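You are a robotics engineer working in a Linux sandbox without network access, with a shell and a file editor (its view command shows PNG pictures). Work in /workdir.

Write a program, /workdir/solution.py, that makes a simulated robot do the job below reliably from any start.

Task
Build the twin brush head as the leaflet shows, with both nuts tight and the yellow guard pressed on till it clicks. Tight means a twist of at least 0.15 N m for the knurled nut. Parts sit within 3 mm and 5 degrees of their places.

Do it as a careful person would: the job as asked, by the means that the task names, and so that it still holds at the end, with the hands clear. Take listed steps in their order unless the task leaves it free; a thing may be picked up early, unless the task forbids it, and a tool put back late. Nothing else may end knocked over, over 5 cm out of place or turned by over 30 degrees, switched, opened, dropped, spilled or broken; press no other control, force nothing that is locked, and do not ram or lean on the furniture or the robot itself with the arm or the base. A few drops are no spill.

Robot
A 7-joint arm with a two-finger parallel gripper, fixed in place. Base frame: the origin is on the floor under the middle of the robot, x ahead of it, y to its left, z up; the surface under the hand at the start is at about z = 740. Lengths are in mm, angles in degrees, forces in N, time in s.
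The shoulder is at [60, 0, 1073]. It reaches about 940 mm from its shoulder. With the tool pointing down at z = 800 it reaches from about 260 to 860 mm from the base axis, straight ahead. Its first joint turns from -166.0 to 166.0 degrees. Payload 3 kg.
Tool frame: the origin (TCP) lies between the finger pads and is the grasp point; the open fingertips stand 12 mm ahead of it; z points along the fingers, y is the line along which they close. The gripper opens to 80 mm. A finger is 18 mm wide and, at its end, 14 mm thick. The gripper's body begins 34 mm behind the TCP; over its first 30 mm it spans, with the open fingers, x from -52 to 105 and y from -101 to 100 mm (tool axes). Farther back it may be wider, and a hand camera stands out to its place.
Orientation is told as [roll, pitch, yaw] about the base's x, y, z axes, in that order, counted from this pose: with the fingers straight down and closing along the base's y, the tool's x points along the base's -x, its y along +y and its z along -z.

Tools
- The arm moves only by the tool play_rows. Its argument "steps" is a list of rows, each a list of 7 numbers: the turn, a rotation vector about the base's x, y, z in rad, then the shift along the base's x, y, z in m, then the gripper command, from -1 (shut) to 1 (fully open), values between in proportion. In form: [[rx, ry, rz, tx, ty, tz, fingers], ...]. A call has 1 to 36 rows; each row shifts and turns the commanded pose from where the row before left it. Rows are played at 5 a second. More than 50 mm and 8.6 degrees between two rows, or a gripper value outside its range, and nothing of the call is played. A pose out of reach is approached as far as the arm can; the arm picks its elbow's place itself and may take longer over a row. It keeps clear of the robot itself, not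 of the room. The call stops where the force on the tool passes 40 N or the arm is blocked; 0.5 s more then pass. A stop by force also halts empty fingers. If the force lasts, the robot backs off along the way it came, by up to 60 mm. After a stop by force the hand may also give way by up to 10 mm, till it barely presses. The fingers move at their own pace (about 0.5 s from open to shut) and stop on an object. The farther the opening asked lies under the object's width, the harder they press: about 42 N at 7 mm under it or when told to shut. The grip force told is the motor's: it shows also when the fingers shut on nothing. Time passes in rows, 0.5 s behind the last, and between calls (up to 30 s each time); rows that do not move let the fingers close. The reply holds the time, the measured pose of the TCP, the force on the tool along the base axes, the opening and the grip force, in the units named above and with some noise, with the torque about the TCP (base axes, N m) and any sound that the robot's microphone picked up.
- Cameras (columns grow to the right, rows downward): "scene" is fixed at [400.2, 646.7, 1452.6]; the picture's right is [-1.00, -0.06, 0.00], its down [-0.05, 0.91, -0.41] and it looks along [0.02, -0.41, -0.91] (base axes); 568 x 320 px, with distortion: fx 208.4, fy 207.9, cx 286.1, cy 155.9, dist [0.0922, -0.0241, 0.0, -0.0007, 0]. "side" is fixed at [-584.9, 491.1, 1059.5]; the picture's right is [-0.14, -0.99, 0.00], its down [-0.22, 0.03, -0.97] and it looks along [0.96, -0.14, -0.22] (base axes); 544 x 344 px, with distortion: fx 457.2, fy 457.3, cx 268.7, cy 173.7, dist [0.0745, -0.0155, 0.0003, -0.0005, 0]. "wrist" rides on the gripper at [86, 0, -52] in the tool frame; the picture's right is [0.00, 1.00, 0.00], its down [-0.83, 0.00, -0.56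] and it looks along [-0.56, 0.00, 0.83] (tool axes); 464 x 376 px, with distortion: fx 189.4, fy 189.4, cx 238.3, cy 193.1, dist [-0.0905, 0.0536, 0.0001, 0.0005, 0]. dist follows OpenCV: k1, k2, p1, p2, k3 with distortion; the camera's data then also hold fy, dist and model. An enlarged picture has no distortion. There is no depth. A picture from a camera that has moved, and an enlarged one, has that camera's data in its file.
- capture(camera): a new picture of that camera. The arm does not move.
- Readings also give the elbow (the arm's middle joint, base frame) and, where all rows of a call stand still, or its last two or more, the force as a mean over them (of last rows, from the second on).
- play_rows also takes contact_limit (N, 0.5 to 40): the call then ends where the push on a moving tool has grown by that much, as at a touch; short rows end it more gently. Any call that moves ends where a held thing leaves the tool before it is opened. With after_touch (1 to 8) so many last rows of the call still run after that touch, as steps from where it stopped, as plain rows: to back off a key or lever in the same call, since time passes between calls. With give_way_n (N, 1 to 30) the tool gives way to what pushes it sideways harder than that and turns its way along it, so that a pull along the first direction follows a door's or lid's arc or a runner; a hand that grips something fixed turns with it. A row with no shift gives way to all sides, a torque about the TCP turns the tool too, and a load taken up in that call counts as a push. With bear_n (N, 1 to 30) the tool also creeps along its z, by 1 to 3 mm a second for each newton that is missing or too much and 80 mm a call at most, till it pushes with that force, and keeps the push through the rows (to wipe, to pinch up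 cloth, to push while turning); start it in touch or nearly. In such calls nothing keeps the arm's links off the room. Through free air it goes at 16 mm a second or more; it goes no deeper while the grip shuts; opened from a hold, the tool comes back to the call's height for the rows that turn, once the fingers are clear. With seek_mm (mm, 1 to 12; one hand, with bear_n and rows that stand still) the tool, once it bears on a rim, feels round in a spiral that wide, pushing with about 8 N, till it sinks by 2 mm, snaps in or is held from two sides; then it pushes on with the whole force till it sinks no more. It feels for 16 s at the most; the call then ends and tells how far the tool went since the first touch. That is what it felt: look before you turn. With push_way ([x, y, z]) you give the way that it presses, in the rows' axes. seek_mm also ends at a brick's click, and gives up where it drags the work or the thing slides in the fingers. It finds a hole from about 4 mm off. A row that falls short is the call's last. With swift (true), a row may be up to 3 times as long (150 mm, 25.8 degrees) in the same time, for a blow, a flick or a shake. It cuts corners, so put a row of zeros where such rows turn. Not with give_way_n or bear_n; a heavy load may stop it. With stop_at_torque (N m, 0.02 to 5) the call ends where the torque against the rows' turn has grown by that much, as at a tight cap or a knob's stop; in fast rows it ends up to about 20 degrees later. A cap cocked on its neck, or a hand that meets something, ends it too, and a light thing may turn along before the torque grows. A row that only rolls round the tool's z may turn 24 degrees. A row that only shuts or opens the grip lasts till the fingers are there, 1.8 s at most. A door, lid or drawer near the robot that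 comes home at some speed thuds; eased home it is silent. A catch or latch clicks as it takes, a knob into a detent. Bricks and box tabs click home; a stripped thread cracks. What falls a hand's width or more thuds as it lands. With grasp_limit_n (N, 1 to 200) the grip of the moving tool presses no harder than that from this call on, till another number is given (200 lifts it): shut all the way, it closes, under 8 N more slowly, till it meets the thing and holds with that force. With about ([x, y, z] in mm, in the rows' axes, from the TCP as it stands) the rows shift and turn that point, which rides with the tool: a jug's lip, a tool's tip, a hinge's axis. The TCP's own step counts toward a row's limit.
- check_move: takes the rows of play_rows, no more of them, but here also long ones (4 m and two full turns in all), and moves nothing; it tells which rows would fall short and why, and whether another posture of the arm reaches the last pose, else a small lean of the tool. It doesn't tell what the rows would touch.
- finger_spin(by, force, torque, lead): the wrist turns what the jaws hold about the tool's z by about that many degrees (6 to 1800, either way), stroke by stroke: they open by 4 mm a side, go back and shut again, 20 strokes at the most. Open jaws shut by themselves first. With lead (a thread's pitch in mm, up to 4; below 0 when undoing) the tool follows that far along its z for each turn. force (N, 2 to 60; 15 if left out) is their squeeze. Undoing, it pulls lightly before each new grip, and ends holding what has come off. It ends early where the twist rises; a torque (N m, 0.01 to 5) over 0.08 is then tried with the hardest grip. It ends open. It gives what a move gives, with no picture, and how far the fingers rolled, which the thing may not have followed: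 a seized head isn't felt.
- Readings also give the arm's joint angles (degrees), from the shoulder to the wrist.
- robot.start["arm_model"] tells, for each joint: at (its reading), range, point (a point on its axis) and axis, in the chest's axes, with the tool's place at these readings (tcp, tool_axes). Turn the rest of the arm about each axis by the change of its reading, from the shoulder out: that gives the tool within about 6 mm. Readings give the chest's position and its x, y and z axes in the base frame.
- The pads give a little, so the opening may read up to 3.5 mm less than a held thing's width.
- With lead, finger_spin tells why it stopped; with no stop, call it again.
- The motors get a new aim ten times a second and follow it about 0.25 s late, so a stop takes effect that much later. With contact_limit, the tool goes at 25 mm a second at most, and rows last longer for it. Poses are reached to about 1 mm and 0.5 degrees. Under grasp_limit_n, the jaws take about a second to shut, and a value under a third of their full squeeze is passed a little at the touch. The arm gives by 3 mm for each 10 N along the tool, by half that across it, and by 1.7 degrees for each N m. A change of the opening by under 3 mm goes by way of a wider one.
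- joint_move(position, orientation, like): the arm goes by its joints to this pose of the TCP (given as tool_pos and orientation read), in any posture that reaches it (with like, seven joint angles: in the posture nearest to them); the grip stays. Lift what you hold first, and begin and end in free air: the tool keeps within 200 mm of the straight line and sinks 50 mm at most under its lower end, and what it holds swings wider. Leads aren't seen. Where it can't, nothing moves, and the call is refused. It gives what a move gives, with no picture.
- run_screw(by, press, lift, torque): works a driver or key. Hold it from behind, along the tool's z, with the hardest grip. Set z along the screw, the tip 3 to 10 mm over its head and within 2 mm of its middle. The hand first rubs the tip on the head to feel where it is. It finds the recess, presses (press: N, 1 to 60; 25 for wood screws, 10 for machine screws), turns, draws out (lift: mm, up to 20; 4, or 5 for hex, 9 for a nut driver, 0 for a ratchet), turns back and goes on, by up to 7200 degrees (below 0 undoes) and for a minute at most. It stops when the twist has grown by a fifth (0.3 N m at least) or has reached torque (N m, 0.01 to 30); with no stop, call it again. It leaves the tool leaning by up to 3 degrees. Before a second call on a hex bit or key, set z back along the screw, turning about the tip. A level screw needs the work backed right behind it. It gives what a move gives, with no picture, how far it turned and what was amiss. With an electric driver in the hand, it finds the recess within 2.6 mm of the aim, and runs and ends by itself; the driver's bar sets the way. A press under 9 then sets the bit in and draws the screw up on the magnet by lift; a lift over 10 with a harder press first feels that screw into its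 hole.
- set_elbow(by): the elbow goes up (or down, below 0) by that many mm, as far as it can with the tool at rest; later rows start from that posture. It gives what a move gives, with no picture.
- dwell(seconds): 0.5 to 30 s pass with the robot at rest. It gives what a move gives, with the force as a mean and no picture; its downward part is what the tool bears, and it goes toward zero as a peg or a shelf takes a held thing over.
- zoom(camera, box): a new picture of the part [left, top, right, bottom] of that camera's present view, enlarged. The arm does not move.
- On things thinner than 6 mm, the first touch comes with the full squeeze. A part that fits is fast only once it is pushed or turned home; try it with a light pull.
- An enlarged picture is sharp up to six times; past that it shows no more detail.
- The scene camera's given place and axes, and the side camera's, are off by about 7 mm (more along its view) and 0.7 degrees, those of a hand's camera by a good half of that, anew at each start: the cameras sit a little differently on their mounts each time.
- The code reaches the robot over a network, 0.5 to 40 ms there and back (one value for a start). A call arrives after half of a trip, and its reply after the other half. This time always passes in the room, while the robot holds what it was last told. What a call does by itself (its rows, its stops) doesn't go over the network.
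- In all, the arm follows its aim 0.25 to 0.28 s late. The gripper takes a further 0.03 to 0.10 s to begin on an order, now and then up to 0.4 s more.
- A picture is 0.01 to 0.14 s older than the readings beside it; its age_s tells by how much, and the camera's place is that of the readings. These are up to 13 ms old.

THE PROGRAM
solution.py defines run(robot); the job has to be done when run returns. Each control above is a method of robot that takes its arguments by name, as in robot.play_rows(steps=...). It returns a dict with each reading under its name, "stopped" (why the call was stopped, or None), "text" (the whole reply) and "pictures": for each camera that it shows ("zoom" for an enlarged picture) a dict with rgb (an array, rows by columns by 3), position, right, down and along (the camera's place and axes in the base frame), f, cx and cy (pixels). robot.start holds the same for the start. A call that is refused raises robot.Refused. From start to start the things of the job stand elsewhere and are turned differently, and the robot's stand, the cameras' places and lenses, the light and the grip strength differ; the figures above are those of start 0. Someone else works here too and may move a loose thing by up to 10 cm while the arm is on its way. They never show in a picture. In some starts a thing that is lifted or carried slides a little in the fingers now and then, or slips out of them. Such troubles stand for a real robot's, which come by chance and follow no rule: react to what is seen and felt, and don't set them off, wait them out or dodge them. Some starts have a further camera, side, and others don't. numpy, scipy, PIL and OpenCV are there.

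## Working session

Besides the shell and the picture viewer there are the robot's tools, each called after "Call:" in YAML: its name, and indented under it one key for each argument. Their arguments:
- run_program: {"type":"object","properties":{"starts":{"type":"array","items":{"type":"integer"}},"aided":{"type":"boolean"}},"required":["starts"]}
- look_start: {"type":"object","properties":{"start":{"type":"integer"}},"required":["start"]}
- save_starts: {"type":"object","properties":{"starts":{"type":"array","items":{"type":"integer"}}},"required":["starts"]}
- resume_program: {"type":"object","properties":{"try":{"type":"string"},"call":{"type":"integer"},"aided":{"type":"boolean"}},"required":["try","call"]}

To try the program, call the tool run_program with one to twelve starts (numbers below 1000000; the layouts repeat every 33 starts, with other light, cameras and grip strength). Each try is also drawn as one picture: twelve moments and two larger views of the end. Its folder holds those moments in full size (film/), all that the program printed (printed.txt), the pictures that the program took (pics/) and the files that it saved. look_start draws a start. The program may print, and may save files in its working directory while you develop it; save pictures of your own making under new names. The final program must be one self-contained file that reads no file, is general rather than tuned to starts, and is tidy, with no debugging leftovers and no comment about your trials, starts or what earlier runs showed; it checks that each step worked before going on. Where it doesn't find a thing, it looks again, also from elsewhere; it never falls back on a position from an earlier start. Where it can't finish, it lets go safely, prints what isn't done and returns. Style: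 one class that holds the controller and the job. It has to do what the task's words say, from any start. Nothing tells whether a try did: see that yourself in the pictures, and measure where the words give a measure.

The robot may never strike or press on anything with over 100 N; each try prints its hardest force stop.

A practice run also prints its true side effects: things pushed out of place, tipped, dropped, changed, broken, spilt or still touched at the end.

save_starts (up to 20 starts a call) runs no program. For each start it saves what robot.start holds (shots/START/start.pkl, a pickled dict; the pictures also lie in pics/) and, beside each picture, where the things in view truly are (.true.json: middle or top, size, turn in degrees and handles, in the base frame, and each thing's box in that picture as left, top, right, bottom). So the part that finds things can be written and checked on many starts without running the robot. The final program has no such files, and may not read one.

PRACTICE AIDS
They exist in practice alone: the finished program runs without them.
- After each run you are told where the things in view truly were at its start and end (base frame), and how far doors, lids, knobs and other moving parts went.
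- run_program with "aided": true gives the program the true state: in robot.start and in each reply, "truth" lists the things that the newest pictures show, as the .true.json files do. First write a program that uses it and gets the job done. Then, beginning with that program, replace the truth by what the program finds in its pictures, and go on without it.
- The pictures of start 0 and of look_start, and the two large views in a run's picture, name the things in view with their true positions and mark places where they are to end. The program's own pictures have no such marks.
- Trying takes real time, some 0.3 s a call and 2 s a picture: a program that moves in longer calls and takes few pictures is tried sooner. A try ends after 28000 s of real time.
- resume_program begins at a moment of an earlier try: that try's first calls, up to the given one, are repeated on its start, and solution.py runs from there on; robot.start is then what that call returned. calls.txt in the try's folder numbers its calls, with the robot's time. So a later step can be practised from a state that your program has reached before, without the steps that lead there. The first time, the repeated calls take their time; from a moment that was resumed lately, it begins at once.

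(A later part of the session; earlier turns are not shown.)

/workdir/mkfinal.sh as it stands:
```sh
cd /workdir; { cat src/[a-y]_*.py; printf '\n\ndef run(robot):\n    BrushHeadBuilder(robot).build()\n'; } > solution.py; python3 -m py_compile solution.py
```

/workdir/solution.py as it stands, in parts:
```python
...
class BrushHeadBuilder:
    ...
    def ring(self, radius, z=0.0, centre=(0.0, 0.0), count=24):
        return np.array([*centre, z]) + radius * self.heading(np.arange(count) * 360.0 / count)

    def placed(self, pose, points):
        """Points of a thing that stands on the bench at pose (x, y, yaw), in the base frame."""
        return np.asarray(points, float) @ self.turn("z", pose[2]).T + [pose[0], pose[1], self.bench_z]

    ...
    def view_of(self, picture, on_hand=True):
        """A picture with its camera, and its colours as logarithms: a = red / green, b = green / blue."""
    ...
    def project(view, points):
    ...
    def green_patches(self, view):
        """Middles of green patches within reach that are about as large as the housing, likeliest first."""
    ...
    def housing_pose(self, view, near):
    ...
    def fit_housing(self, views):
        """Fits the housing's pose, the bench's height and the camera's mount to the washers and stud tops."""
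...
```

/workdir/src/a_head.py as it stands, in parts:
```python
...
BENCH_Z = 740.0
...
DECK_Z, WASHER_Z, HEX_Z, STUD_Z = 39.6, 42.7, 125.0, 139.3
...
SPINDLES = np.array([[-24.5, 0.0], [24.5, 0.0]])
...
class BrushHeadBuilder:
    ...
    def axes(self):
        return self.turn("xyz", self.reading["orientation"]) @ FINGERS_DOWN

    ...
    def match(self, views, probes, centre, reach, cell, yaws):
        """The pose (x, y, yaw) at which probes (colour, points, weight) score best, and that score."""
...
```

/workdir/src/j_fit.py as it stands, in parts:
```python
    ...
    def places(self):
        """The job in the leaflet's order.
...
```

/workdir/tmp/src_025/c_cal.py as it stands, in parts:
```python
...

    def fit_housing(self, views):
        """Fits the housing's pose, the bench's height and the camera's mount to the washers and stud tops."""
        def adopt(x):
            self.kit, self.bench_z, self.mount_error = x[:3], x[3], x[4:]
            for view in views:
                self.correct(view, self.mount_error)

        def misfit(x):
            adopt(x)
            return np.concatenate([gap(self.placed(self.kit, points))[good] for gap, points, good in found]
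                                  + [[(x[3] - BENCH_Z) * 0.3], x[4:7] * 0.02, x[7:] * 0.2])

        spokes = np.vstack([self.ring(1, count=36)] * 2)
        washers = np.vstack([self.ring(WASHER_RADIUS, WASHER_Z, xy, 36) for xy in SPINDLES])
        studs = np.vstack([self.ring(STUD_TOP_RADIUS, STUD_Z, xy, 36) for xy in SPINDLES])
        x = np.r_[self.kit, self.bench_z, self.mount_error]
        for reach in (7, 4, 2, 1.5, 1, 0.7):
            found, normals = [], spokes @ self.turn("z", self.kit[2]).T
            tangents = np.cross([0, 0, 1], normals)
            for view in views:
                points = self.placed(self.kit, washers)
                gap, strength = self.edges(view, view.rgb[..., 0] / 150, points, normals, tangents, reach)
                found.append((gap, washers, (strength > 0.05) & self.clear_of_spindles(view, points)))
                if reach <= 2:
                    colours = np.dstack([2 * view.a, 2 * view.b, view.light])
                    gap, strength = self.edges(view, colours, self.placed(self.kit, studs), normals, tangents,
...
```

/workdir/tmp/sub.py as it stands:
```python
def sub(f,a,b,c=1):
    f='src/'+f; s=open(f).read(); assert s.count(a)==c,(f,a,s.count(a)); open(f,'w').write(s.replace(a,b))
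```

Call:
run_program:
  starts: [20,21,22,23,24,25]

```text
start 20: the program ran to its end; ended at 1414 s after 651 calls; force stops 0; side effects: none; picture: runs/029_start20/film.png
truly, at the start (base frame, mm): steel wire wheel middle [209.0, 721.0, 747.0], turned -155.0 degrees; spacer collar middle [447.0, 381.0, 747.0], turned 129.0 degrees; steel wire wheel middle [170.0, 562.0, 747.0], turned -109.0 degrees; spacer collar middle [526.0, 295.0, 747.0], turned -92.0 degrees; brass wire wheel middle [355.0, 652.0, 747.0], turned -124.0 degrees; spacer collar middle [805.0, 315.0, 747.0], turned 82.0 degrees; brass wire wheel middle [245.0, 632.0, 747.0], turned 30.0 degrees; spacer collar middle [426.0, 422.0, 747.0], turned -29.0 degrees; red nylon wheel middle [356.0, 792.0, 747.0], turned -134.0 degrees; spacer collar middle [675.0, 126.0, 747.0], turned -73.0 degrees; red nylon wheel middle [422.0, 712.0, 747.0], turned -76.0 degrees; spacer collar middle [341.0, 383.0, 747.0], turned 137.0 degrees; guide roller middle [505.0, 349.0, 760.0], turned -167.0 degrees; guide roller middle [792.0, 259.0, 760.0], turned 52.0 degrees; knurled nut middle [766.0, 444.0, 750.0], turned -146.0 degrees; knurled nut middle [605.0, 273.0, 750.0], turned 68.0 degrees
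truly, at the end (base frame, mm): steel wire wheel middle [470.0, 527.0, 790.0], turned -165.0 degrees; spacer collar middle [506.0, 492.0, 790.0], turned -165.0 degrees; steel wire wheel middle [505.0, 492.0, 804.0], turned -105.0 degrees; spacer collar middle [505.0, 492.0, 818.0], turned -45.0 degrees; brass wire wheel middle [471.0, 527.0, 818.0], turned -45.0 degrees; spacer collar middle [505.0, 492.0, 846.0], turned 15.0 degrees; brass wire wheel middle [505.0, 492.0, 832.0], turned 75.0 degrees; spacer collar middle [470.0, 526.0, 832.0], turned -44.0 degrees; red nylon wheel middle [505.0, 492.0, 860.0], turned -105.0 degrees; spacer collar middle [471.0, 526.0, 860.0], turned 15.0 degrees; red nylon wheel middle [470.0, 527.0, 846.0], turned 15.0 degrees; spacer collar middle [471.0, 526.0, 804.0], turned -165.0 degrees; guide roller middle [439.0, 485.0, 800.0], turned 155.0 degrees; guide roller middle [464.0, 460.0, 800.0], turned -57.0 degrees; knurled nut middle [505.0, 492.0, 878.0], turned 112.0 degrees; knurled nut middle [471.0, 526.0, 878.0], turned 127.0 degrees

start 21: the program ran to its end; ended at 70 s after 38 calls; force stops 0; side effects: none; picture: runs/029_start21/film.png
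truly, at the start (base frame, mm): steel wire wheel middle [44.0, 517.0, 747.0], turned -128.0 degrees; spacer collar middle [364.0, 287.0, 747.0], turned 90.0 degrees; steel wire wheel middle [145.0, 372.0, 747.0], turned -94.0 degrees; spacer collar middle [492.0, 435.0, 747.0], turned -160.0 degrees; brass wire wheel middle [182.0, 574.0, 747.0], turned -136.0 degrees; spacer collar middle [458.0, 240.0, 747.0], turned 10.0 degrees; brass wire wheel middle [120.0, 642.0, 747.0], turned -36.0 degrees; spacer collar middle [462.0, 553.0, 747.0], turned -175.0 degrees; red nylon wheel middle [239.0, 329.0, 747.0], turned -162.0 degrees; spacer collar middle [430.0, 496.0, 747.0], turned 170.0 degrees; red nylon wheel middle [238.0, 658.0, 747.0], turned -113.0 degrees; spacer collar middle [477.0, 333.0, 747.0], turned 173.0 degrees; guide roller middle [389.0, 238.0, 760.0], turned 67.0 degrees; guide roller middle [621.0, 180.0, 760.0], turned -124.0 degrees; knurled nut middle [533.0, 104.0, 750.0], turned -163.0 degrees; knurled nut middle [562.0, 146.0, 750.0], turned -116.0 degrees
truly, at the end (base frame, mm): steel wire wheel middle [44.0, 517.0, 747.0], turned -128.0 degrees; spacer collar middle [364.0, 287.0, 747.0], turned 90.0 degrees; steel wire wheel middle [145.0, 372.0, 747.0], turned -94.0 degrees; spacer collar middle [492.0, 435.0, 747.0], turned -160.0 degrees; brass wire wheel middle [182.0, 574.0, 747.0], turned -136.0 degrees; spacer collar middle [458.0, 240.0, 747.0], turned 10.0 degrees; brass wire wheel middle [120.0, 642.0, 747.0], turned -36.0 degrees; spacer collar middle [462.0, 553.0, 747.0], turned -175.0 degrees; red nylon wheel middle [239.0, 329.0, 747.0], turned -162.0 degrees; spacer collar middle [430.0, 496.0, 747.0], turned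 170.0 degrees; red nylon wheel middle [238.0, 658.0, 747.0], turned -113.0 degrees; spacer collar middle [477.0, 333.0, 747.0], turned 173.0 degrees; guide roller middle [389.0, 238.0, 760.0], turned 67.0 degrees; guide roller middle [621.0, 180.0, 760.0], turned -124.0 degrees; knurled nut middle [533.0, 104.0, 750.0], turned -163.0 degrees; knurled nut middle [562.0, 146.0, 750.0], turned -116.0 degrees
Stopped: the housing could not be measured. Not done: the steel wheel of layer 1 on the left, the collar of layer 1 on the right, the collar of layer 2 on the left, the steel wheel of layer 2 on the right, the brass wheel of layer 3 on the left, the collar of layer 3 on the right, the collar of layer 4 on the left, the brass wheel of layer 4 on the right, the red wheel of layer 5 on the left, the collar of layer 5 on the right, the collar of layer 6 on the left, the red wheel of layer 6 on the right, the left nut, the right nut, the left roller, the right roller, the guard.

start 22: the program ran to its end; ended at 989 s after 461 calls; force stops 0; side effects: none; picture: runs/029_start22/film.png
truly, at the start (base frame, mm): steel wire wheel middle [610.0, -410.0, 747.0], turned 4.0 degrees; spacer collar middle [395.0, -557.0, 747.0], turned -19.0 degrees; steel wire wheel middle [751.0, -234.0, 747.0], turned 40.0 degrees; spacer collar middle [332.0, -357.0, 747.0], turned -166.0 degrees; brass wire wheel middle [450.0, -160.0, 747.0], turned 107.0 degrees; spacer collar middle [243.0, -363.0, 747.0], turned 69.0 degrees; brass wire wheel middle [601.0, -63.0, 747.0], turned 176.0 degrees; spacer collar middle [277.0, -424.0, 747.0], turned 143.0 degrees; red nylon wheel middle [573.0, -204.0, 747.0], turned -13.0 degrees; spacer collar middle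 [564.0, -503.0, 747.0], turned 130.0 degrees; red nylon wheel middle [716.0, -137.0, 747.0], turned 60.0 degrees; spacer collar middle [321.0, -652.0, 747.0], turned 161.0 degrees; guide roller middle [374.0, -470.0, 760.0], turned 34.0 degrees; guide roller middle [246.0, -500.0, 760.0], turned 151.0 degrees; knurled nut middle [143.0, -505.0, 750.0], turned 49.0 degrees; knurled nut middle [475.0, -536.0, 750.0], turned 38.0 degrees
truly, at the end (base frame, mm): steel wire wheel middle [526.0, -329.0, 790.0], turned -75.0 degrees; spacer collar middle [491.0, -364.0, 818.0], turned 45.0 degrees; steel wire wheel middle [492.0, -364.0, 804.0], turned 45.0 degrees; spacer collar middle [526.0, -330.0, 804.0], turned -135.0 degrees; brass wire wheel middle [526.0, -329.0, 818.0], turned 165.0 degrees; spacer collar middle [492.0, -364.0, 846.0], turned 105.0 degrees; brass wire wheel middle [492.0, -364.0, 832.0], turned 45.0 degrees; spacer collar middle [526.0, -330.0, 832.0], turned -135.0 degrees; red nylon wheel middle [526.0, -330.0, 846.0], turned 105.0 degrees; spacer collar middle [492.0, -364.0, 790.0], turned 164.0 degrees; red nylon wheel middle [491.0, -364.0, 860.0], turned 46.0 degrees; spacer collar middle [527.0, -330.0, 860.0], turned -135.0 degrees; guide roller middle [484.0, -298.0, 800.0], turned 0.0 degrees; guide roller middle [460.0, -322.0, 800.0], turned 129.0 degrees; knurled nut middle [492.0, -364.0, 878.0], turned 130.0 degrees; knurled nut middle [526.0, -329.0, 878.0], turned 36.0 degrees

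start 23: the program ran to its end; ended at 1080 s after 494 calls; force stops 0; side effects: none; picture: runs/029_start23/film.png
truly, at the start (base frame, mm): steel wire wheel middle [641.0, 578.0, 747.0], turned 51.0 degrees; spacer collar middle [494.0, -140.0, 747.0], turned 31.0 degrees; steel wire wheel middle [434.0, 82.0, 747.0], turned 106.0 degrees; spacer collar middle [437.0, 370.0, 747.0], turned -34.0 degrees; brass wire wheel middle [476.0, 601.0, 747.0], turned 103.0 degrees; spacer collar middle [676.0, 73.0, 747.0], turned -4.0 degrees; brass wire wheel middle [443.0, 452.0, 747.0], turned 120.0 degrees; spacer collar middle [541.0, -31.0, 747.0], turned -89.0 degrees; red nylon wheel middle [664.0, 429.0, 747.0], turned -140.0 degrees; spacer collar middle [445.0, 163.0, 747.0], turned 155.0 degrees; red nylon wheel middle [556.0, 432.0, 747.0], turned 51.0 degrees; spacer collar middle [399.0, 266.0, 747.0], turned 51.0 degrees; guide roller middle [748.0, 175.0, 760.0], turned 32.0 degrees; guide roller middle [570.0, 59.0, 760.0], turned -137.0 degrees; knurled nut middle [508.0, 19.0, 750.0], turned -159.0 degrees; knurled nut middle [385.0, 13.0, 750.0], turned 35.0 degrees
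truly, at the end (base frame, mm): steel wire wheel middle [605.0, 241.0, 804.0], turned 30.0 degrees; spacer collar middle [605.0, 289.0, 860.0], turned 31.0 degrees; steel wire wheel middle [605.0, 289.0, 790.0], turned 150.0 degrees; spacer collar middle [605.0, 289.0, 804.0], turned -30.0 degrees; brass wire wheel middle [605.0, 240.0, 832.0], turned 90.0 degrees; spacer collar middle [605.0, 289.0, 832.0], turned 90.0 degrees; brass wire wheel middle [605.0, 290.0, 818.0], turned 91.0 degrees; spacer collar middle [605.0, 240.0, 846.0], turned -90.0 degrees; red nylon wheel middle [605.0, 240.0, 860.0], turned -90.0 degrees; spacer collar middle [605.0, 241.0, 790.0], turned 151.0 degrees; red nylon wheel middle [605.0, 289.0, 846.0], turned -150.0 degrees; spacer collar middle [605.0, 241.0, 818.0], turned 90.0 degrees; guide roller middle [553.0, 282.0, 800.0], turned -8.0 degrees; guide roller middle [553.0, 248.0, 800.0], turned -179.0 degrees; knurled nut middle [605.0, 289.0, 878.0], turned -117.0 degrees; knurled nut middle [605.0, 240.0, 878.0], turned 78.0 degrees

start 24: the program ran to its end; ended at 1013 s after 468 calls; force stops 0; side effects: none; picture: runs/029_start24/film.png
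truly, at the start (base frame, mm): steel wire wheel middle [462.0, 538.0, 747.0], turned 88.0 degrees; spacer collar middle [647.0, 301.0, 747.0], turned 9.0 degrees; steel wire wheel middle [122.0, 414.0, 747.0], turned -106.0 degrees; spacer collar middle [520.0, 416.0, 747.0], turned -70.0 degrees; brass wire wheel middle [348.0, 652.0, 747.0], turned 127.0 degrees; spacer collar middle [564.0, 178.0, 747.0], turned -86.0 degrees; brass wire wheel middle [244.0, 671.0, 747.0], turned -155.0 degrees; spacer collar middle [573.0, 83.0, 747.0], turned -27.0 degrees; red nylon wheel middle [262.0, 556.0, 747.0], turned 178.0 degrees; spacer collar middle [305.0, 448.0, 747.0], turned 146.0 degrees; red nylon wheel middle [232.0, 364.0, 747.0], turned -28.0 degrees; spacer collar middle [562.0, 309.0, 747.0], turned 25.0 degrees; guide roller middle [707.0, 308.0, 760.0], turned -139.0 degrees; guide roller middle [527.0, -11.0, 760.0], turned -2.0 degrees; knurled nut middle [683.0, 196.0, 750.0], turned -73.0 degrees; knurled nut middle [504.0, 245.0, 750.0], turned 3.0 degrees
truly, at the end (base frame, mm): steel wire wheel middle [400.0, 385.0, 790.0], turned -165.0 degrees; spacer collar middle [400.0, 385.0, 832.0], turned 135.0 degrees; steel wire wheel middle [435.0, 351.0, 804.0], turned -105.0 degrees; spacer collar middle [434.0, 350.0, 790.0], turned -105.0 degrees; brass wire wheel middle [400.0, 385.0, 818.0], turned 135.0 degrees; spacer collar middle [435.0, 350.0, 846.0], turned 15.0 degrees; brass wire wheel middle [434.0, 350.0, 832.0], turned -165.0 degrees; spacer collar middle [400.0, 385.0, 860.0], turned 75.0 degrees; red nylon wheel middle [400.0, 385.0, 846.0], turned -165.0 degrees; spacer collar middle [400.0, 385.0, 804.0], turned -45.0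 degrees; red nylon wheel middle [435.0, 350.0, 860.0], turned 14.0 degrees; spacer collar middle [435.0, 350.0, 818.0], turned 15.0 degrees; guide roller middle [369.0, 343.0, 800.0], turned -165.0 degrees; guide roller middle [392.0, 319.0, 800.0], turned 0.0 degrees; knurled nut middle [435.0, 350.0, 878.0], turned 0.0 degrees; knurled nut middle [400.0, 385.0, 878.0], turned -1.0 degrees

start 25: the program ran to its end; ended at 920 s after 416 calls; force stops 0; side effects: none; picture: runs/029_start25/film.png
truly, at the start (base frame, mm): steel wire wheel middle [398.0, 584.0, 747.0], turned -58.0 degrees; spacer collar middle [253.0, 242.0, 747.0], turned -37.0 degrees; steel wire wheel middle [89.0, 496.0, 747.0], turned 164.0 degrees; spacer collar middle [772.0, 304.0, 747.0], turned -15.0 degrees; brass wire wheel middle [66.0, 617.0, 747.0], turned 68.0 degrees; spacer collar middle [577.0, 310.0, 747.0], turned 112.0 degrees; brass wire wheel middle [261.0, 709.0, 747.0], turned 44.0 degrees; spacer collar middle [548.0, 222.0, 747.0], turned 64.0 degrees; red nylon wheel middle [201.0, 371.0, 747.0], turned 162.0 degrees; spacer collar middle [444.0, 235.0, 747.0], turned -33.0 degrees; red nylon wheel middle [206.0, 538.0, 747.0], turned -123.0 degrees; spacer collar middle [607.0, 255.0, 747.0], turned 32.0 degrees; guide roller middle [459.0, 108.0, 760.0], turned 158.0 degrees; guide roller middle [657.0, 216.0, 760.0], turned -179.0 degrees; knurled nut middle [545.0, 442.0, 750.0], turned -61.0 degrees; knurled nut middle [322.0, 244.0, 750.0], turned 14.0 degrees
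truly, at the end (base frame, mm): steel wire wheel middle [329.0, 456.0, 790.0], turned -45.0 degrees; spacer collar middle [364.0, 421.0, 790.0], turned -45.0 degrees; steel wire wheel middle [364.0, 421.0, 804.0], turned -165.0 degrees; spacer collar middle [329.0, 456.0, 860.0], turned 75.0 degrees; brass wire wheel middle [364.0, 421.0, 832.0], turned 74.0 degrees; spacer collar middle [364.0, 421.0, 818.0], turned 75.0 degrees; brass wire wheel middle [329.0, 456.0, 818.0], turned 75.0 degrees; spacer collar middle [329.0, 456.0, 832.0], turned 135.0 degrees; red nylon wheel middle [329.0, 456.0, 846.0], turned -105.0 degrees; spacer collar middle [329.0, 455.0, 804.0], turned -44.0 degrees; red nylon wheel middle [364.0, 421.0, 860.0], turned 15.0 degrees; spacer collar middle [363.0, 421.0, 846.0], turned -165.0 degrees; guide roller middle [298.0, 413.0, 800.0], turned 143.0 degrees; guide roller middle [322.0, 390.0, 800.0], turned -116.0 degrees; knurled nut middle [364.0, 421.0, 878.0], turned 66.0 degrees; knurled nut middle [329.0, 456.0, 878.0], turned 91.0 degrees
```

```bash
cd /workdir; ls runs/029_start21/pics | tr '\n' ' '; cut -c1-160 runs/029_start21/calls.txt | head -40; cat runs/029_start21/pics/$(ls runs/029_start21/pics | grep json | tail -1); python3 -c "
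import cv2,glob,numpy as np
fs=sorted(glob.glob('runs/029_start21/pics/*zoom*.png'))[:8]
I=[cv2.resize(cv2.imread(f),(460,400)) for f in fs]
while len(I)%4: I.append(0*I[0])
cv2.imwrite('tmp/v2.png',np.vstack([np.hstack(I[k:k+4]) for k in range(0,len(I),4)]))"
```

```text
000_scene.json 000_scene.png 000_side.json 000_side.png 000_wrist.json 000_wrist.png 002_zoom.json 002_zoom.png 005_zoom.json 005_zoom.png 007_zoom.json 007_zoom.png 010_zoom.json 010_zoom.png 012_zoom.json 012_zoom.png 015_zoom.json 015_zoom.png 017_zoom.json 017_zoom.png 020_zoom.json 020_zoom.png 023_zoom.json 023_zoom.png 025_zoom.json 025_zoom.png 028_zoom.json 028_zoom.png 030_zoom.json 030_zoom.png 033_zoom.json 033_zoom.png 039_zoom.json 039_zoom.png 042_zoom.json 042_zoom.png 044_zoom.json 044_zoom.png 047_zoom.json 047_zoom.png 1 2.4 s play_rows
2 2.5 s zoom
3 6.4 s play_rows
4 6.5 s zoom
5 9.8 s play_rows
6 9.9 s zoom
7 12.9 s play_rows
8 12.9 s zoom
9 16.3 s play_rows
10 16.3 s zoom
11 19.7 s play_rows
12 19.8 s zoom
13 22.9 s play_rows
14 23.0 s zoom
15 26.2 s play_rows
16 26.2 s zoom
17 33.3 s play_rows
18 33.3 s zoom
19 37.8 s play_rows
20 37.9 s zoom
21 41.2 s play_rows
22 41.3 s zoom
23 44.3 s play_rows
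24 44.3 s zoom
25 47.7 s play_rows
26 47.8 s zoom
27 51.1 s play_rows
28 51.9 s play_rows
29 53.8 s joint_move
30 55.8 s play_rows
31 55.8 s zoom
32 59.0 s play_rows
33 59.1 s zoom
34 62.2 s play_rows
35 62.3 s zoom
36 68.9 s play_rows
37 68.9 s zoom
38 70.1 s play_rows
{"position": [285.8, 353.7, 1051.8], "right": [-0.8446, 0.5353, 0.0029], "down": [0.4431, 0.696, 0.565], "along": [0.3004, 0.4786, -0.8251], "f": 332.3, "cx": 231.5, "cy": 337.1, "age_s": 0.026}
```

View /workdir/tmp/v2.png

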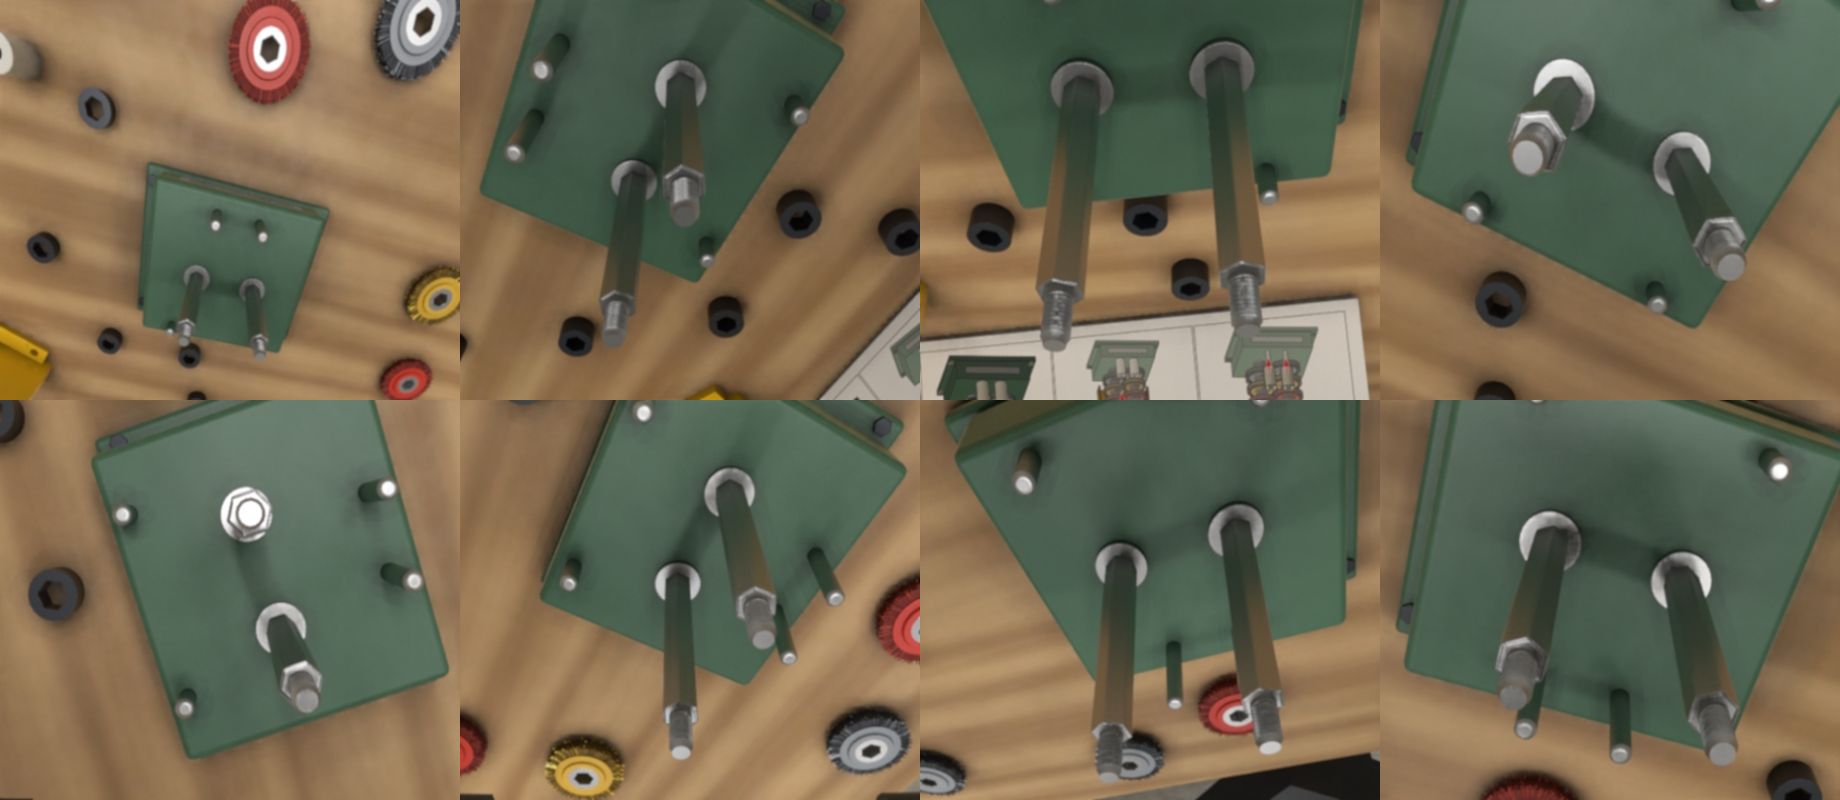

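```bash
cd /workdir; cat > tmp/cal21.py <<'EOF'
import sys,glob,json,cv2,numpy as np,importlib.util
from types import SimpleNamespace
spec=importlib.util.spec_from_file_location('sol','/workdir/solution.py'); S=importlib.util.module_from_spec(spec); spec.loader.exec_module(S)
np.set_printoptions(precision=2,suppress=True,linewidth=200)
def pic(f):
    d=json.load(open(f[:-4]+'.json')); d['rgb']=cv2.imread(f)[...,::-1].copy()
    for k in('position','right','down','along'): d[k]=np.array(d[k],float)
    return d
def builder(run):
    start=dict(pictures={'wrist':pic(run+'/pics/000_wrist.png')},tool_pos=[0,0,0],orientation=[0,0,0])
    return S.BrushHeadBuilder(SimpleNamespace(start=start))
def load(run,k=0):
    b=builder(run); fs=sorted(glob.glob(run+'/pics/*zoom.png'))
    sc=b.view_of(pic(run+'/pics/000_scene.png'),False); near=b.green_patches(sc)[0]
    close=b.view_of(pic(fs[k])); pose,score=b.housing_pose(close,near); b.kit,b.cast=pose,close.cast
    return b,[b.view_of(pic(f)) for f in fs[k+1:k+8]],near,score
def draw(b,views,name):
    I=[]
    for v in views:
        im=cv2.resize(v.rgb[...,::-1].astype(np.uint8),None,fx=2,fy=2)
        P=np.vstack([b.ring(S.WASHER_RADIUS,S.WASHER_Z,xy,24) for xy in S.SPINDLES]+[b.ring(S.STUD_TOP_RADIUS,S.STUD_Z,xy,12) for xy in S.SPINDLES])
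        for p in b.project(v,b.placed(b.kit,P)): cv2.circle(im,tuple(int(x) for x in np.rint(2*p+.5)),3,(0,0,255),-1)
        I.append(cv2.resize(im,(460,400),interpolation=cv2.INTER_AREA))
    while len(I)%4: I.append(0*I[0])
    return np.vstack([np.hstack(I[k:k+4]) for k in range(0,len(I),4)])
if __name__=='__main__':
    out=[]
    for k in (0,8):
        b,views,near,score=load('runs/029_start21',k)
        print('near',near,'pose',b.kit,'score',score)
        if k==0: out.append(draw(b,views,''))
        q=b.fit_housing(views); print(q,b.kit,b.bench_z,b.mount_error)
        if k==0: out.append(draw(b,views,''))
    cv2.imwrite('tmp/v2.png',np.vstack(out))
EOF
python3 tmp/cal21.py; grep -h "^cal" runs/02[0358]_start*/dev.txt | sort -u | cut -c1-100
```

```text
near [335.73 434.94 775.  ] pose [351.73 447.94 315.5 ] score 2.3945846557617188
0.28174603174603174 [351.81 440.04 322.73] 739.8709803172617 [-11.6   -3.34  -2.33   0.46   4.26  -6.2 ]
near [335.73 434.94 775.  ] pose [351.73 447.94 315.5 ] score 2.4036407470703125
0.19246031746031747 [348.78 440.52 320.93] 742.4627265588224 [-10.27  -1.5   -3.35   0.98   3.98  -3.88]
cal [310.7, 544.7, 315.0] 740.40 [4.6, -0.4, 5.7, 0.1, -0.4, -0.0] 0.71
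cal [346.5, 509.5, 315.0] 740.41 [0.4, -6.7, 1.0, 0.1, 0.5, -0.2] 0.76
cal [346.6, 509.5, 315.1] 740.45 [0.3, -6.7, 1.0, 0.1, 0.5, -0.3] 0.76
cal [346.7, 580.4, 315.2] 740.45 [-0.1, 0.7, -1.8, 0.0, -0.2, -0.1] 0.72
cal [346.8, 509.1, 315.3] 740.24 [-2.0, -1.3, 3.7, 0.3, 0.3, -0.4] 0.70
cal [384.8, 504.9, 0.1] 740.36 [2.6, -1.8, 1.3, -0.2, 0.1, -0.3] 0.72
cal [416.9, 368.1, 315.1] 740.51 [-1.4, -3.1, -4.9, 0.1, 0.2, 0.4] 0.74
cal [416.9, 368.2, 315.0] 740.53 [-1.2, -3.0, -4.8, 0.1, 0.2, 0.4] 0.75
cal [417.2, 438.9, 314.9] 740.16 [4.4, 2.1, 1.8, -0.5, -0.3, 0.3] 0.75
cal [417.2, 438.9, 314.9] 740.23 [4.4, 2.2, 1.7, -0.5, -0.3, 0.3] 0.73
cal [417.2, 580.0, 314.9] 740.17 [-0.0, -2.2, 1.6, -0.0, -0.1, 0.0] 0.73
cal [417.8, 509.0, 315.0] 740.56 [1.1, -3.0, -4.7, -0.4, 0.2, 0.5] 0.73
cal [417.8, 509.1, 314.9] 740.72 [1.3, -2.8, -4.8, -0.4, 0.2, 0.5] 0.70
cal [438.4, -346.7, 225.2] 740.35 [1.5, -0.3, -5.9, -0.2, -0.3, -0.1] 0.72
cal [438.4, -346.7, 225.2] 740.39 [1.5, -0.3, -5.9, -0.2, -0.3, -0.1] 0.74
cal [488.0, 438.7, 315.0] 740.31 [2.8, -1.2, 2.6, -0.2, 0.2, -0.0] 0.73
cal [488.0, 438.7, 315.0] 740.33 [2.8, -1.2, 2.5, -0.2, 0.2, -0.0] 0.73
cal [505.0, 314.6, 270.1] 740.94 [-2.6, 0.5, -4.3, -0.2, -0.1, 0.2] 0.72
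cal [554.6, 214.6, 269.9] 740.35 [-0.7, 5.0, -3.1, -0.1, 0.4, 0.5] 0.75
cal [554.6, 214.6, 269.9] 740.44 [-0.7, 5.1, -3.2, -0.1, 0.4, 0.6] 0.75
cal [604.5, 215.2, 270.0] 740.65 [1.1, 2.1, 0.8, -0.3, 0.1, -0.0] 0.71
cal [604.5, 215.2, 270.0] 740.72 [1.0, 2.0, 0.8, -0.3, 0.1, -0.1] 0.73
cal [604.8, 115.3, 270.0] 740.48 [3.5, -2.6, 1.3, -0.6, 0.1, 0.1] 0.77
cal [604.9, 115.3, 270.0] 740.45 [3.5, -2.6, 1.3, -0.6, 0.1, 0.1] 0.77
cal [614.9, -311.1, 224.9] 740.91 [-0.1, 2.0, 6.8, -0.0, -0.4, -0.1] 0.78
cal [654.8, 165.4, 269.9] 740.38 [1.9, 2.4, -1.4, -0.3, 0.1, 0.2] 0.73
```

View /workdir/tmp/v2.png

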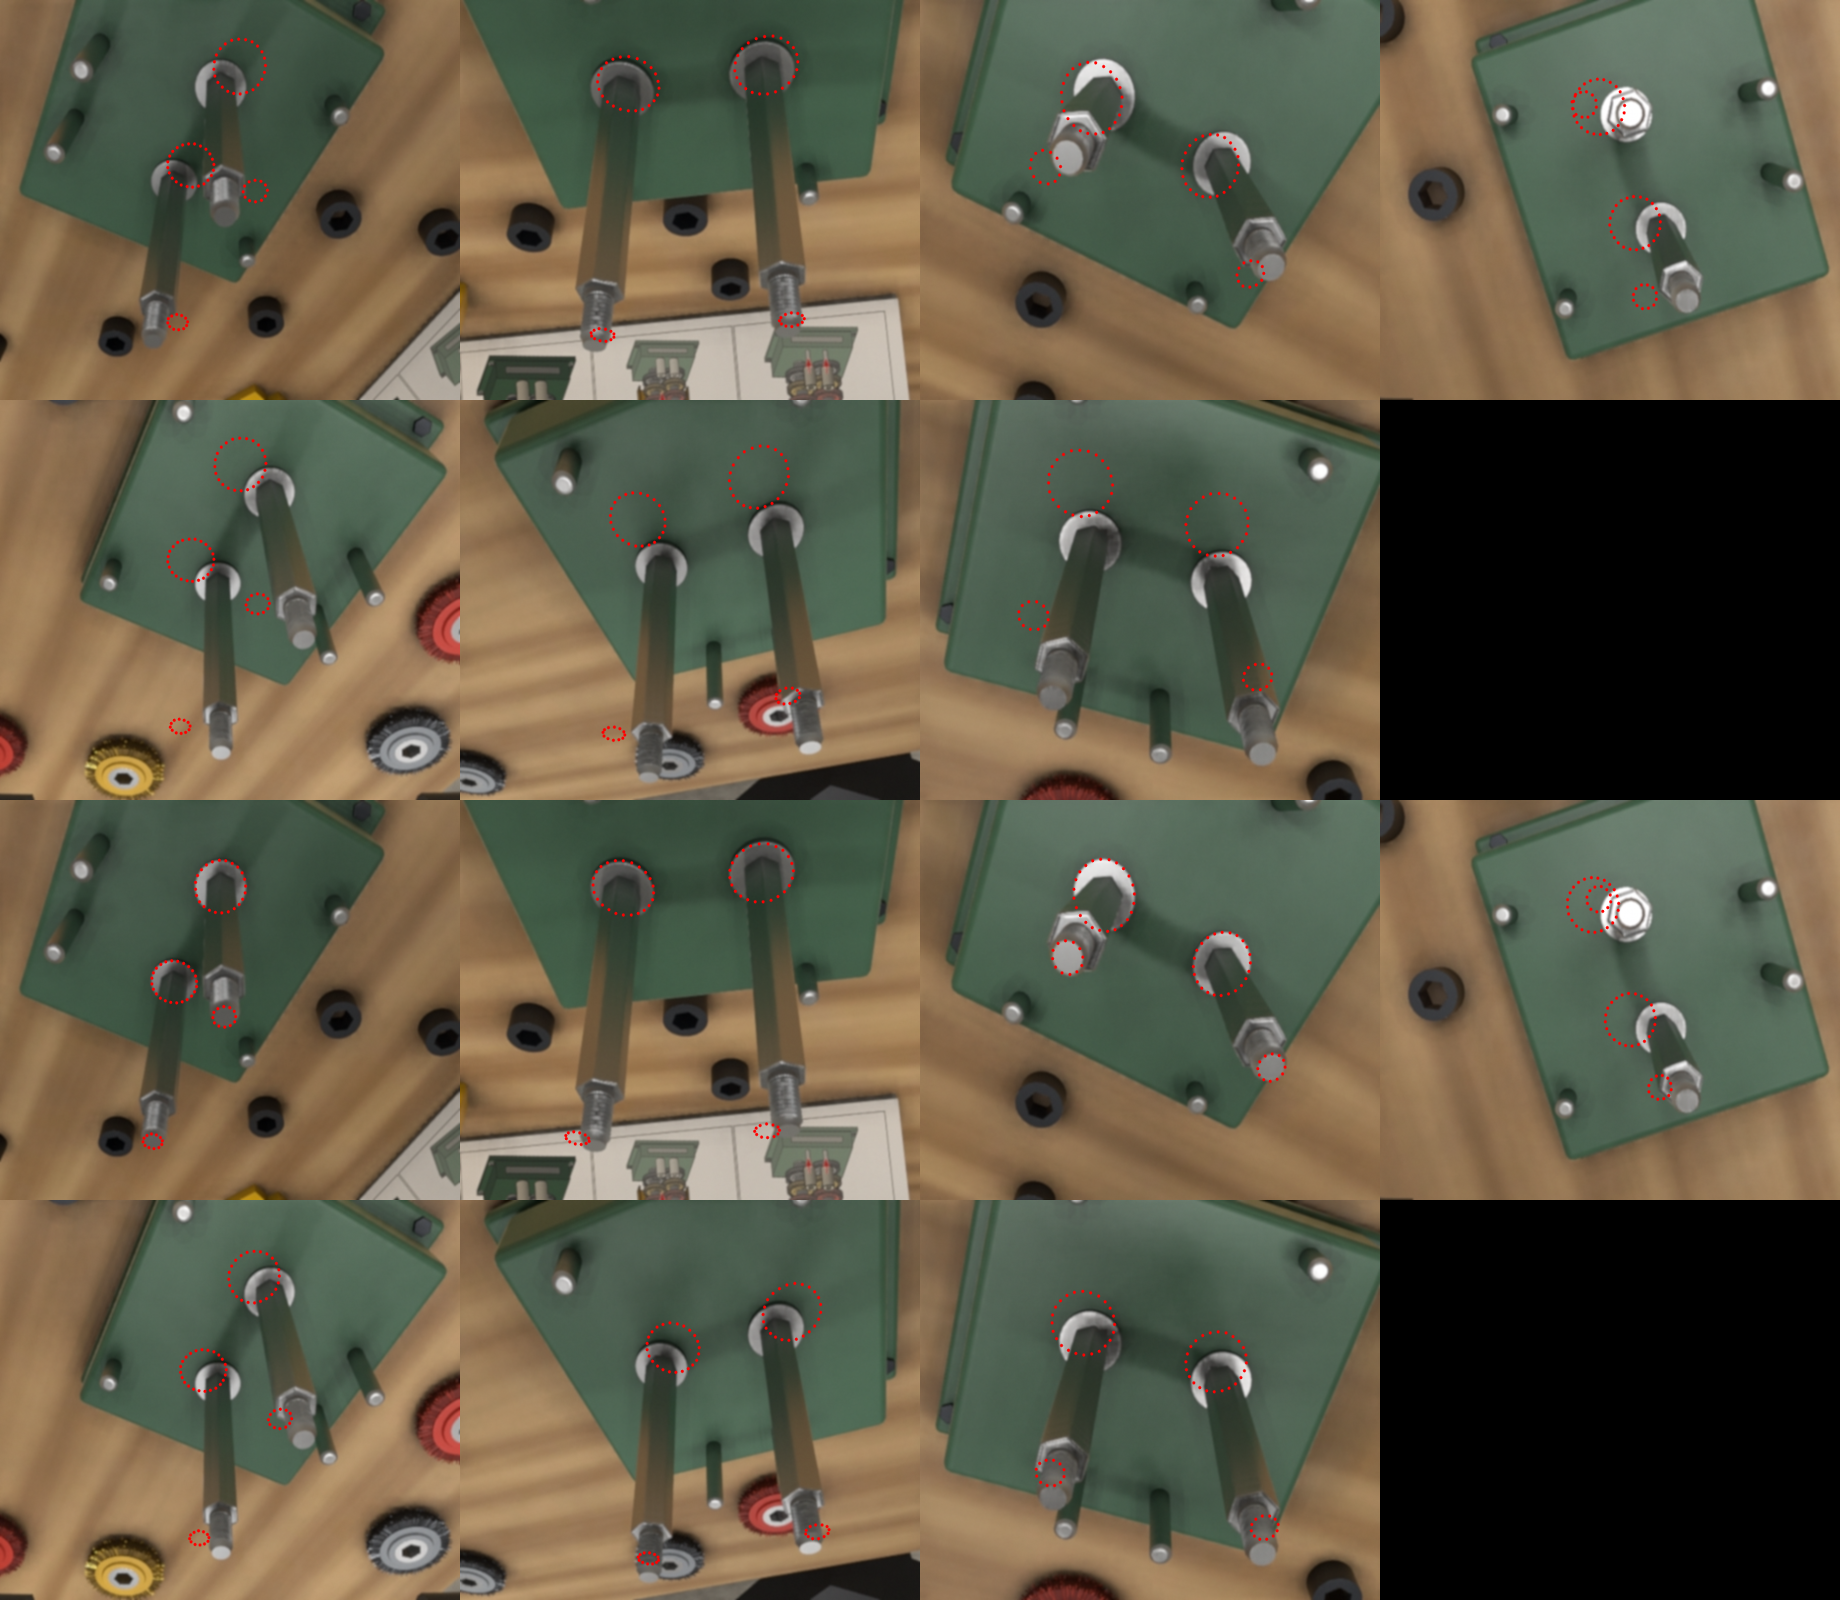

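```bash
cd /workdir; cat > tmp/e_cal.py <<'EOF'
import sys; sys.path.insert(0,'tmp')
from sub import sub
sub('c_cal.py','''    def fit_housing(self, views):
        """Fits the housing's pose, the bench's height and the camera's mount to the washers and stud tops."""
''','''    def washers_in(self, view):
        """The pixels at which a view shows the middles of the two washers, sought widely round their assumed places."""
        washers, around = (np.vstack([self.ring(radius, WASHER_Z, xy) for xy in SPINDLES]) for radius in (9, 14))
        probes = [(self.grey, washers, 1.0), (self.grey, around, -0.5), (self.green, around, 0.5)]
        pose, _ = self.match([view], probes, self.kit, 45, 1, self.kit[2] + np.arange(-6, 6.1, 1.5))
        return self.project(view, self.placed(pose, np.c_[SPINDLES, [WASHER_Z] * 2]))

    def fit_housing(self, views):
        """Fits the housing's pose, the bench's height and the camera's mount to the washers and stud tops."""
''')
sub('c_cal.py','''        def misfit(x):
            adopt(x)
            return np.concatenate([gap(self.placed(self.kit, points))[good] for gap, points, good in found]
''','''        def rough_misfit(x):
            adopt(x)
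            middles = self.placed(self.kit, np.c_[SPINDLES, [WASHER_Z] * 2])
            gaps = [(self.project(view, middles) - pixels) / view.focal * ((middles - view.place) @ view.axes[:, 2:])
                    for view, pixels in zip(views, sighted)]
            return np.r_[np.ravel(gaps), (x[3] - BENCH_Z) * 0.5, x[4:7] * 0.08, x[7:] * 0.8]

        def misfit(x):
            adopt(x)
            return np.concatenate([gap(self.placed(self.kit, points))[good] for gap, points, good in found]
''')
sub('c_cal.py','''        x = np.r_[self.kit, self.bench_z, self.mount_error]
        for reach in (7, 4, 2, 1.5, 1, 0.7):
            found, normals''','''        sighted = [self.washers_in(view) for view in views]
        x = least_squares(rough_misfit, np.r_[self.kit, self.bench_z, self.mount_error], loss="soft_l1").x
        for reach in (4, 2, 1.5, 1, 0.7):
            adopt(x)
            found, normals''')
EOF
python3 tmp/e_cal.py; bash mkfinal.sh; python3 tmp/cal21.py; ls runs/*/log.pkl | wc -l; du -sh runs; df -h /workdir | tail -1
```

```text
near [335.73 434.94 775.  ] pose [351.73 447.94 315.5 ] score 2.3945846557617188
0.7371031746031746 [346.6  438.59 315.12] 740.2009259759658 [-2.74 -6.44 -4.82  0.49  0.05  0.09]
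near [335.73 434.94 775.  ] pose [351.73 447.94 315.5 ] score 2.4036407470703125
0.689484126984127 [346.59 438.64 315.23] 740.2192045682743 [-2.95 -6.51 -4.95  0.48  0.11 -0.02]
79
7.1G	runs
/dev/vda        252G  8.5G   73G  11% /
```

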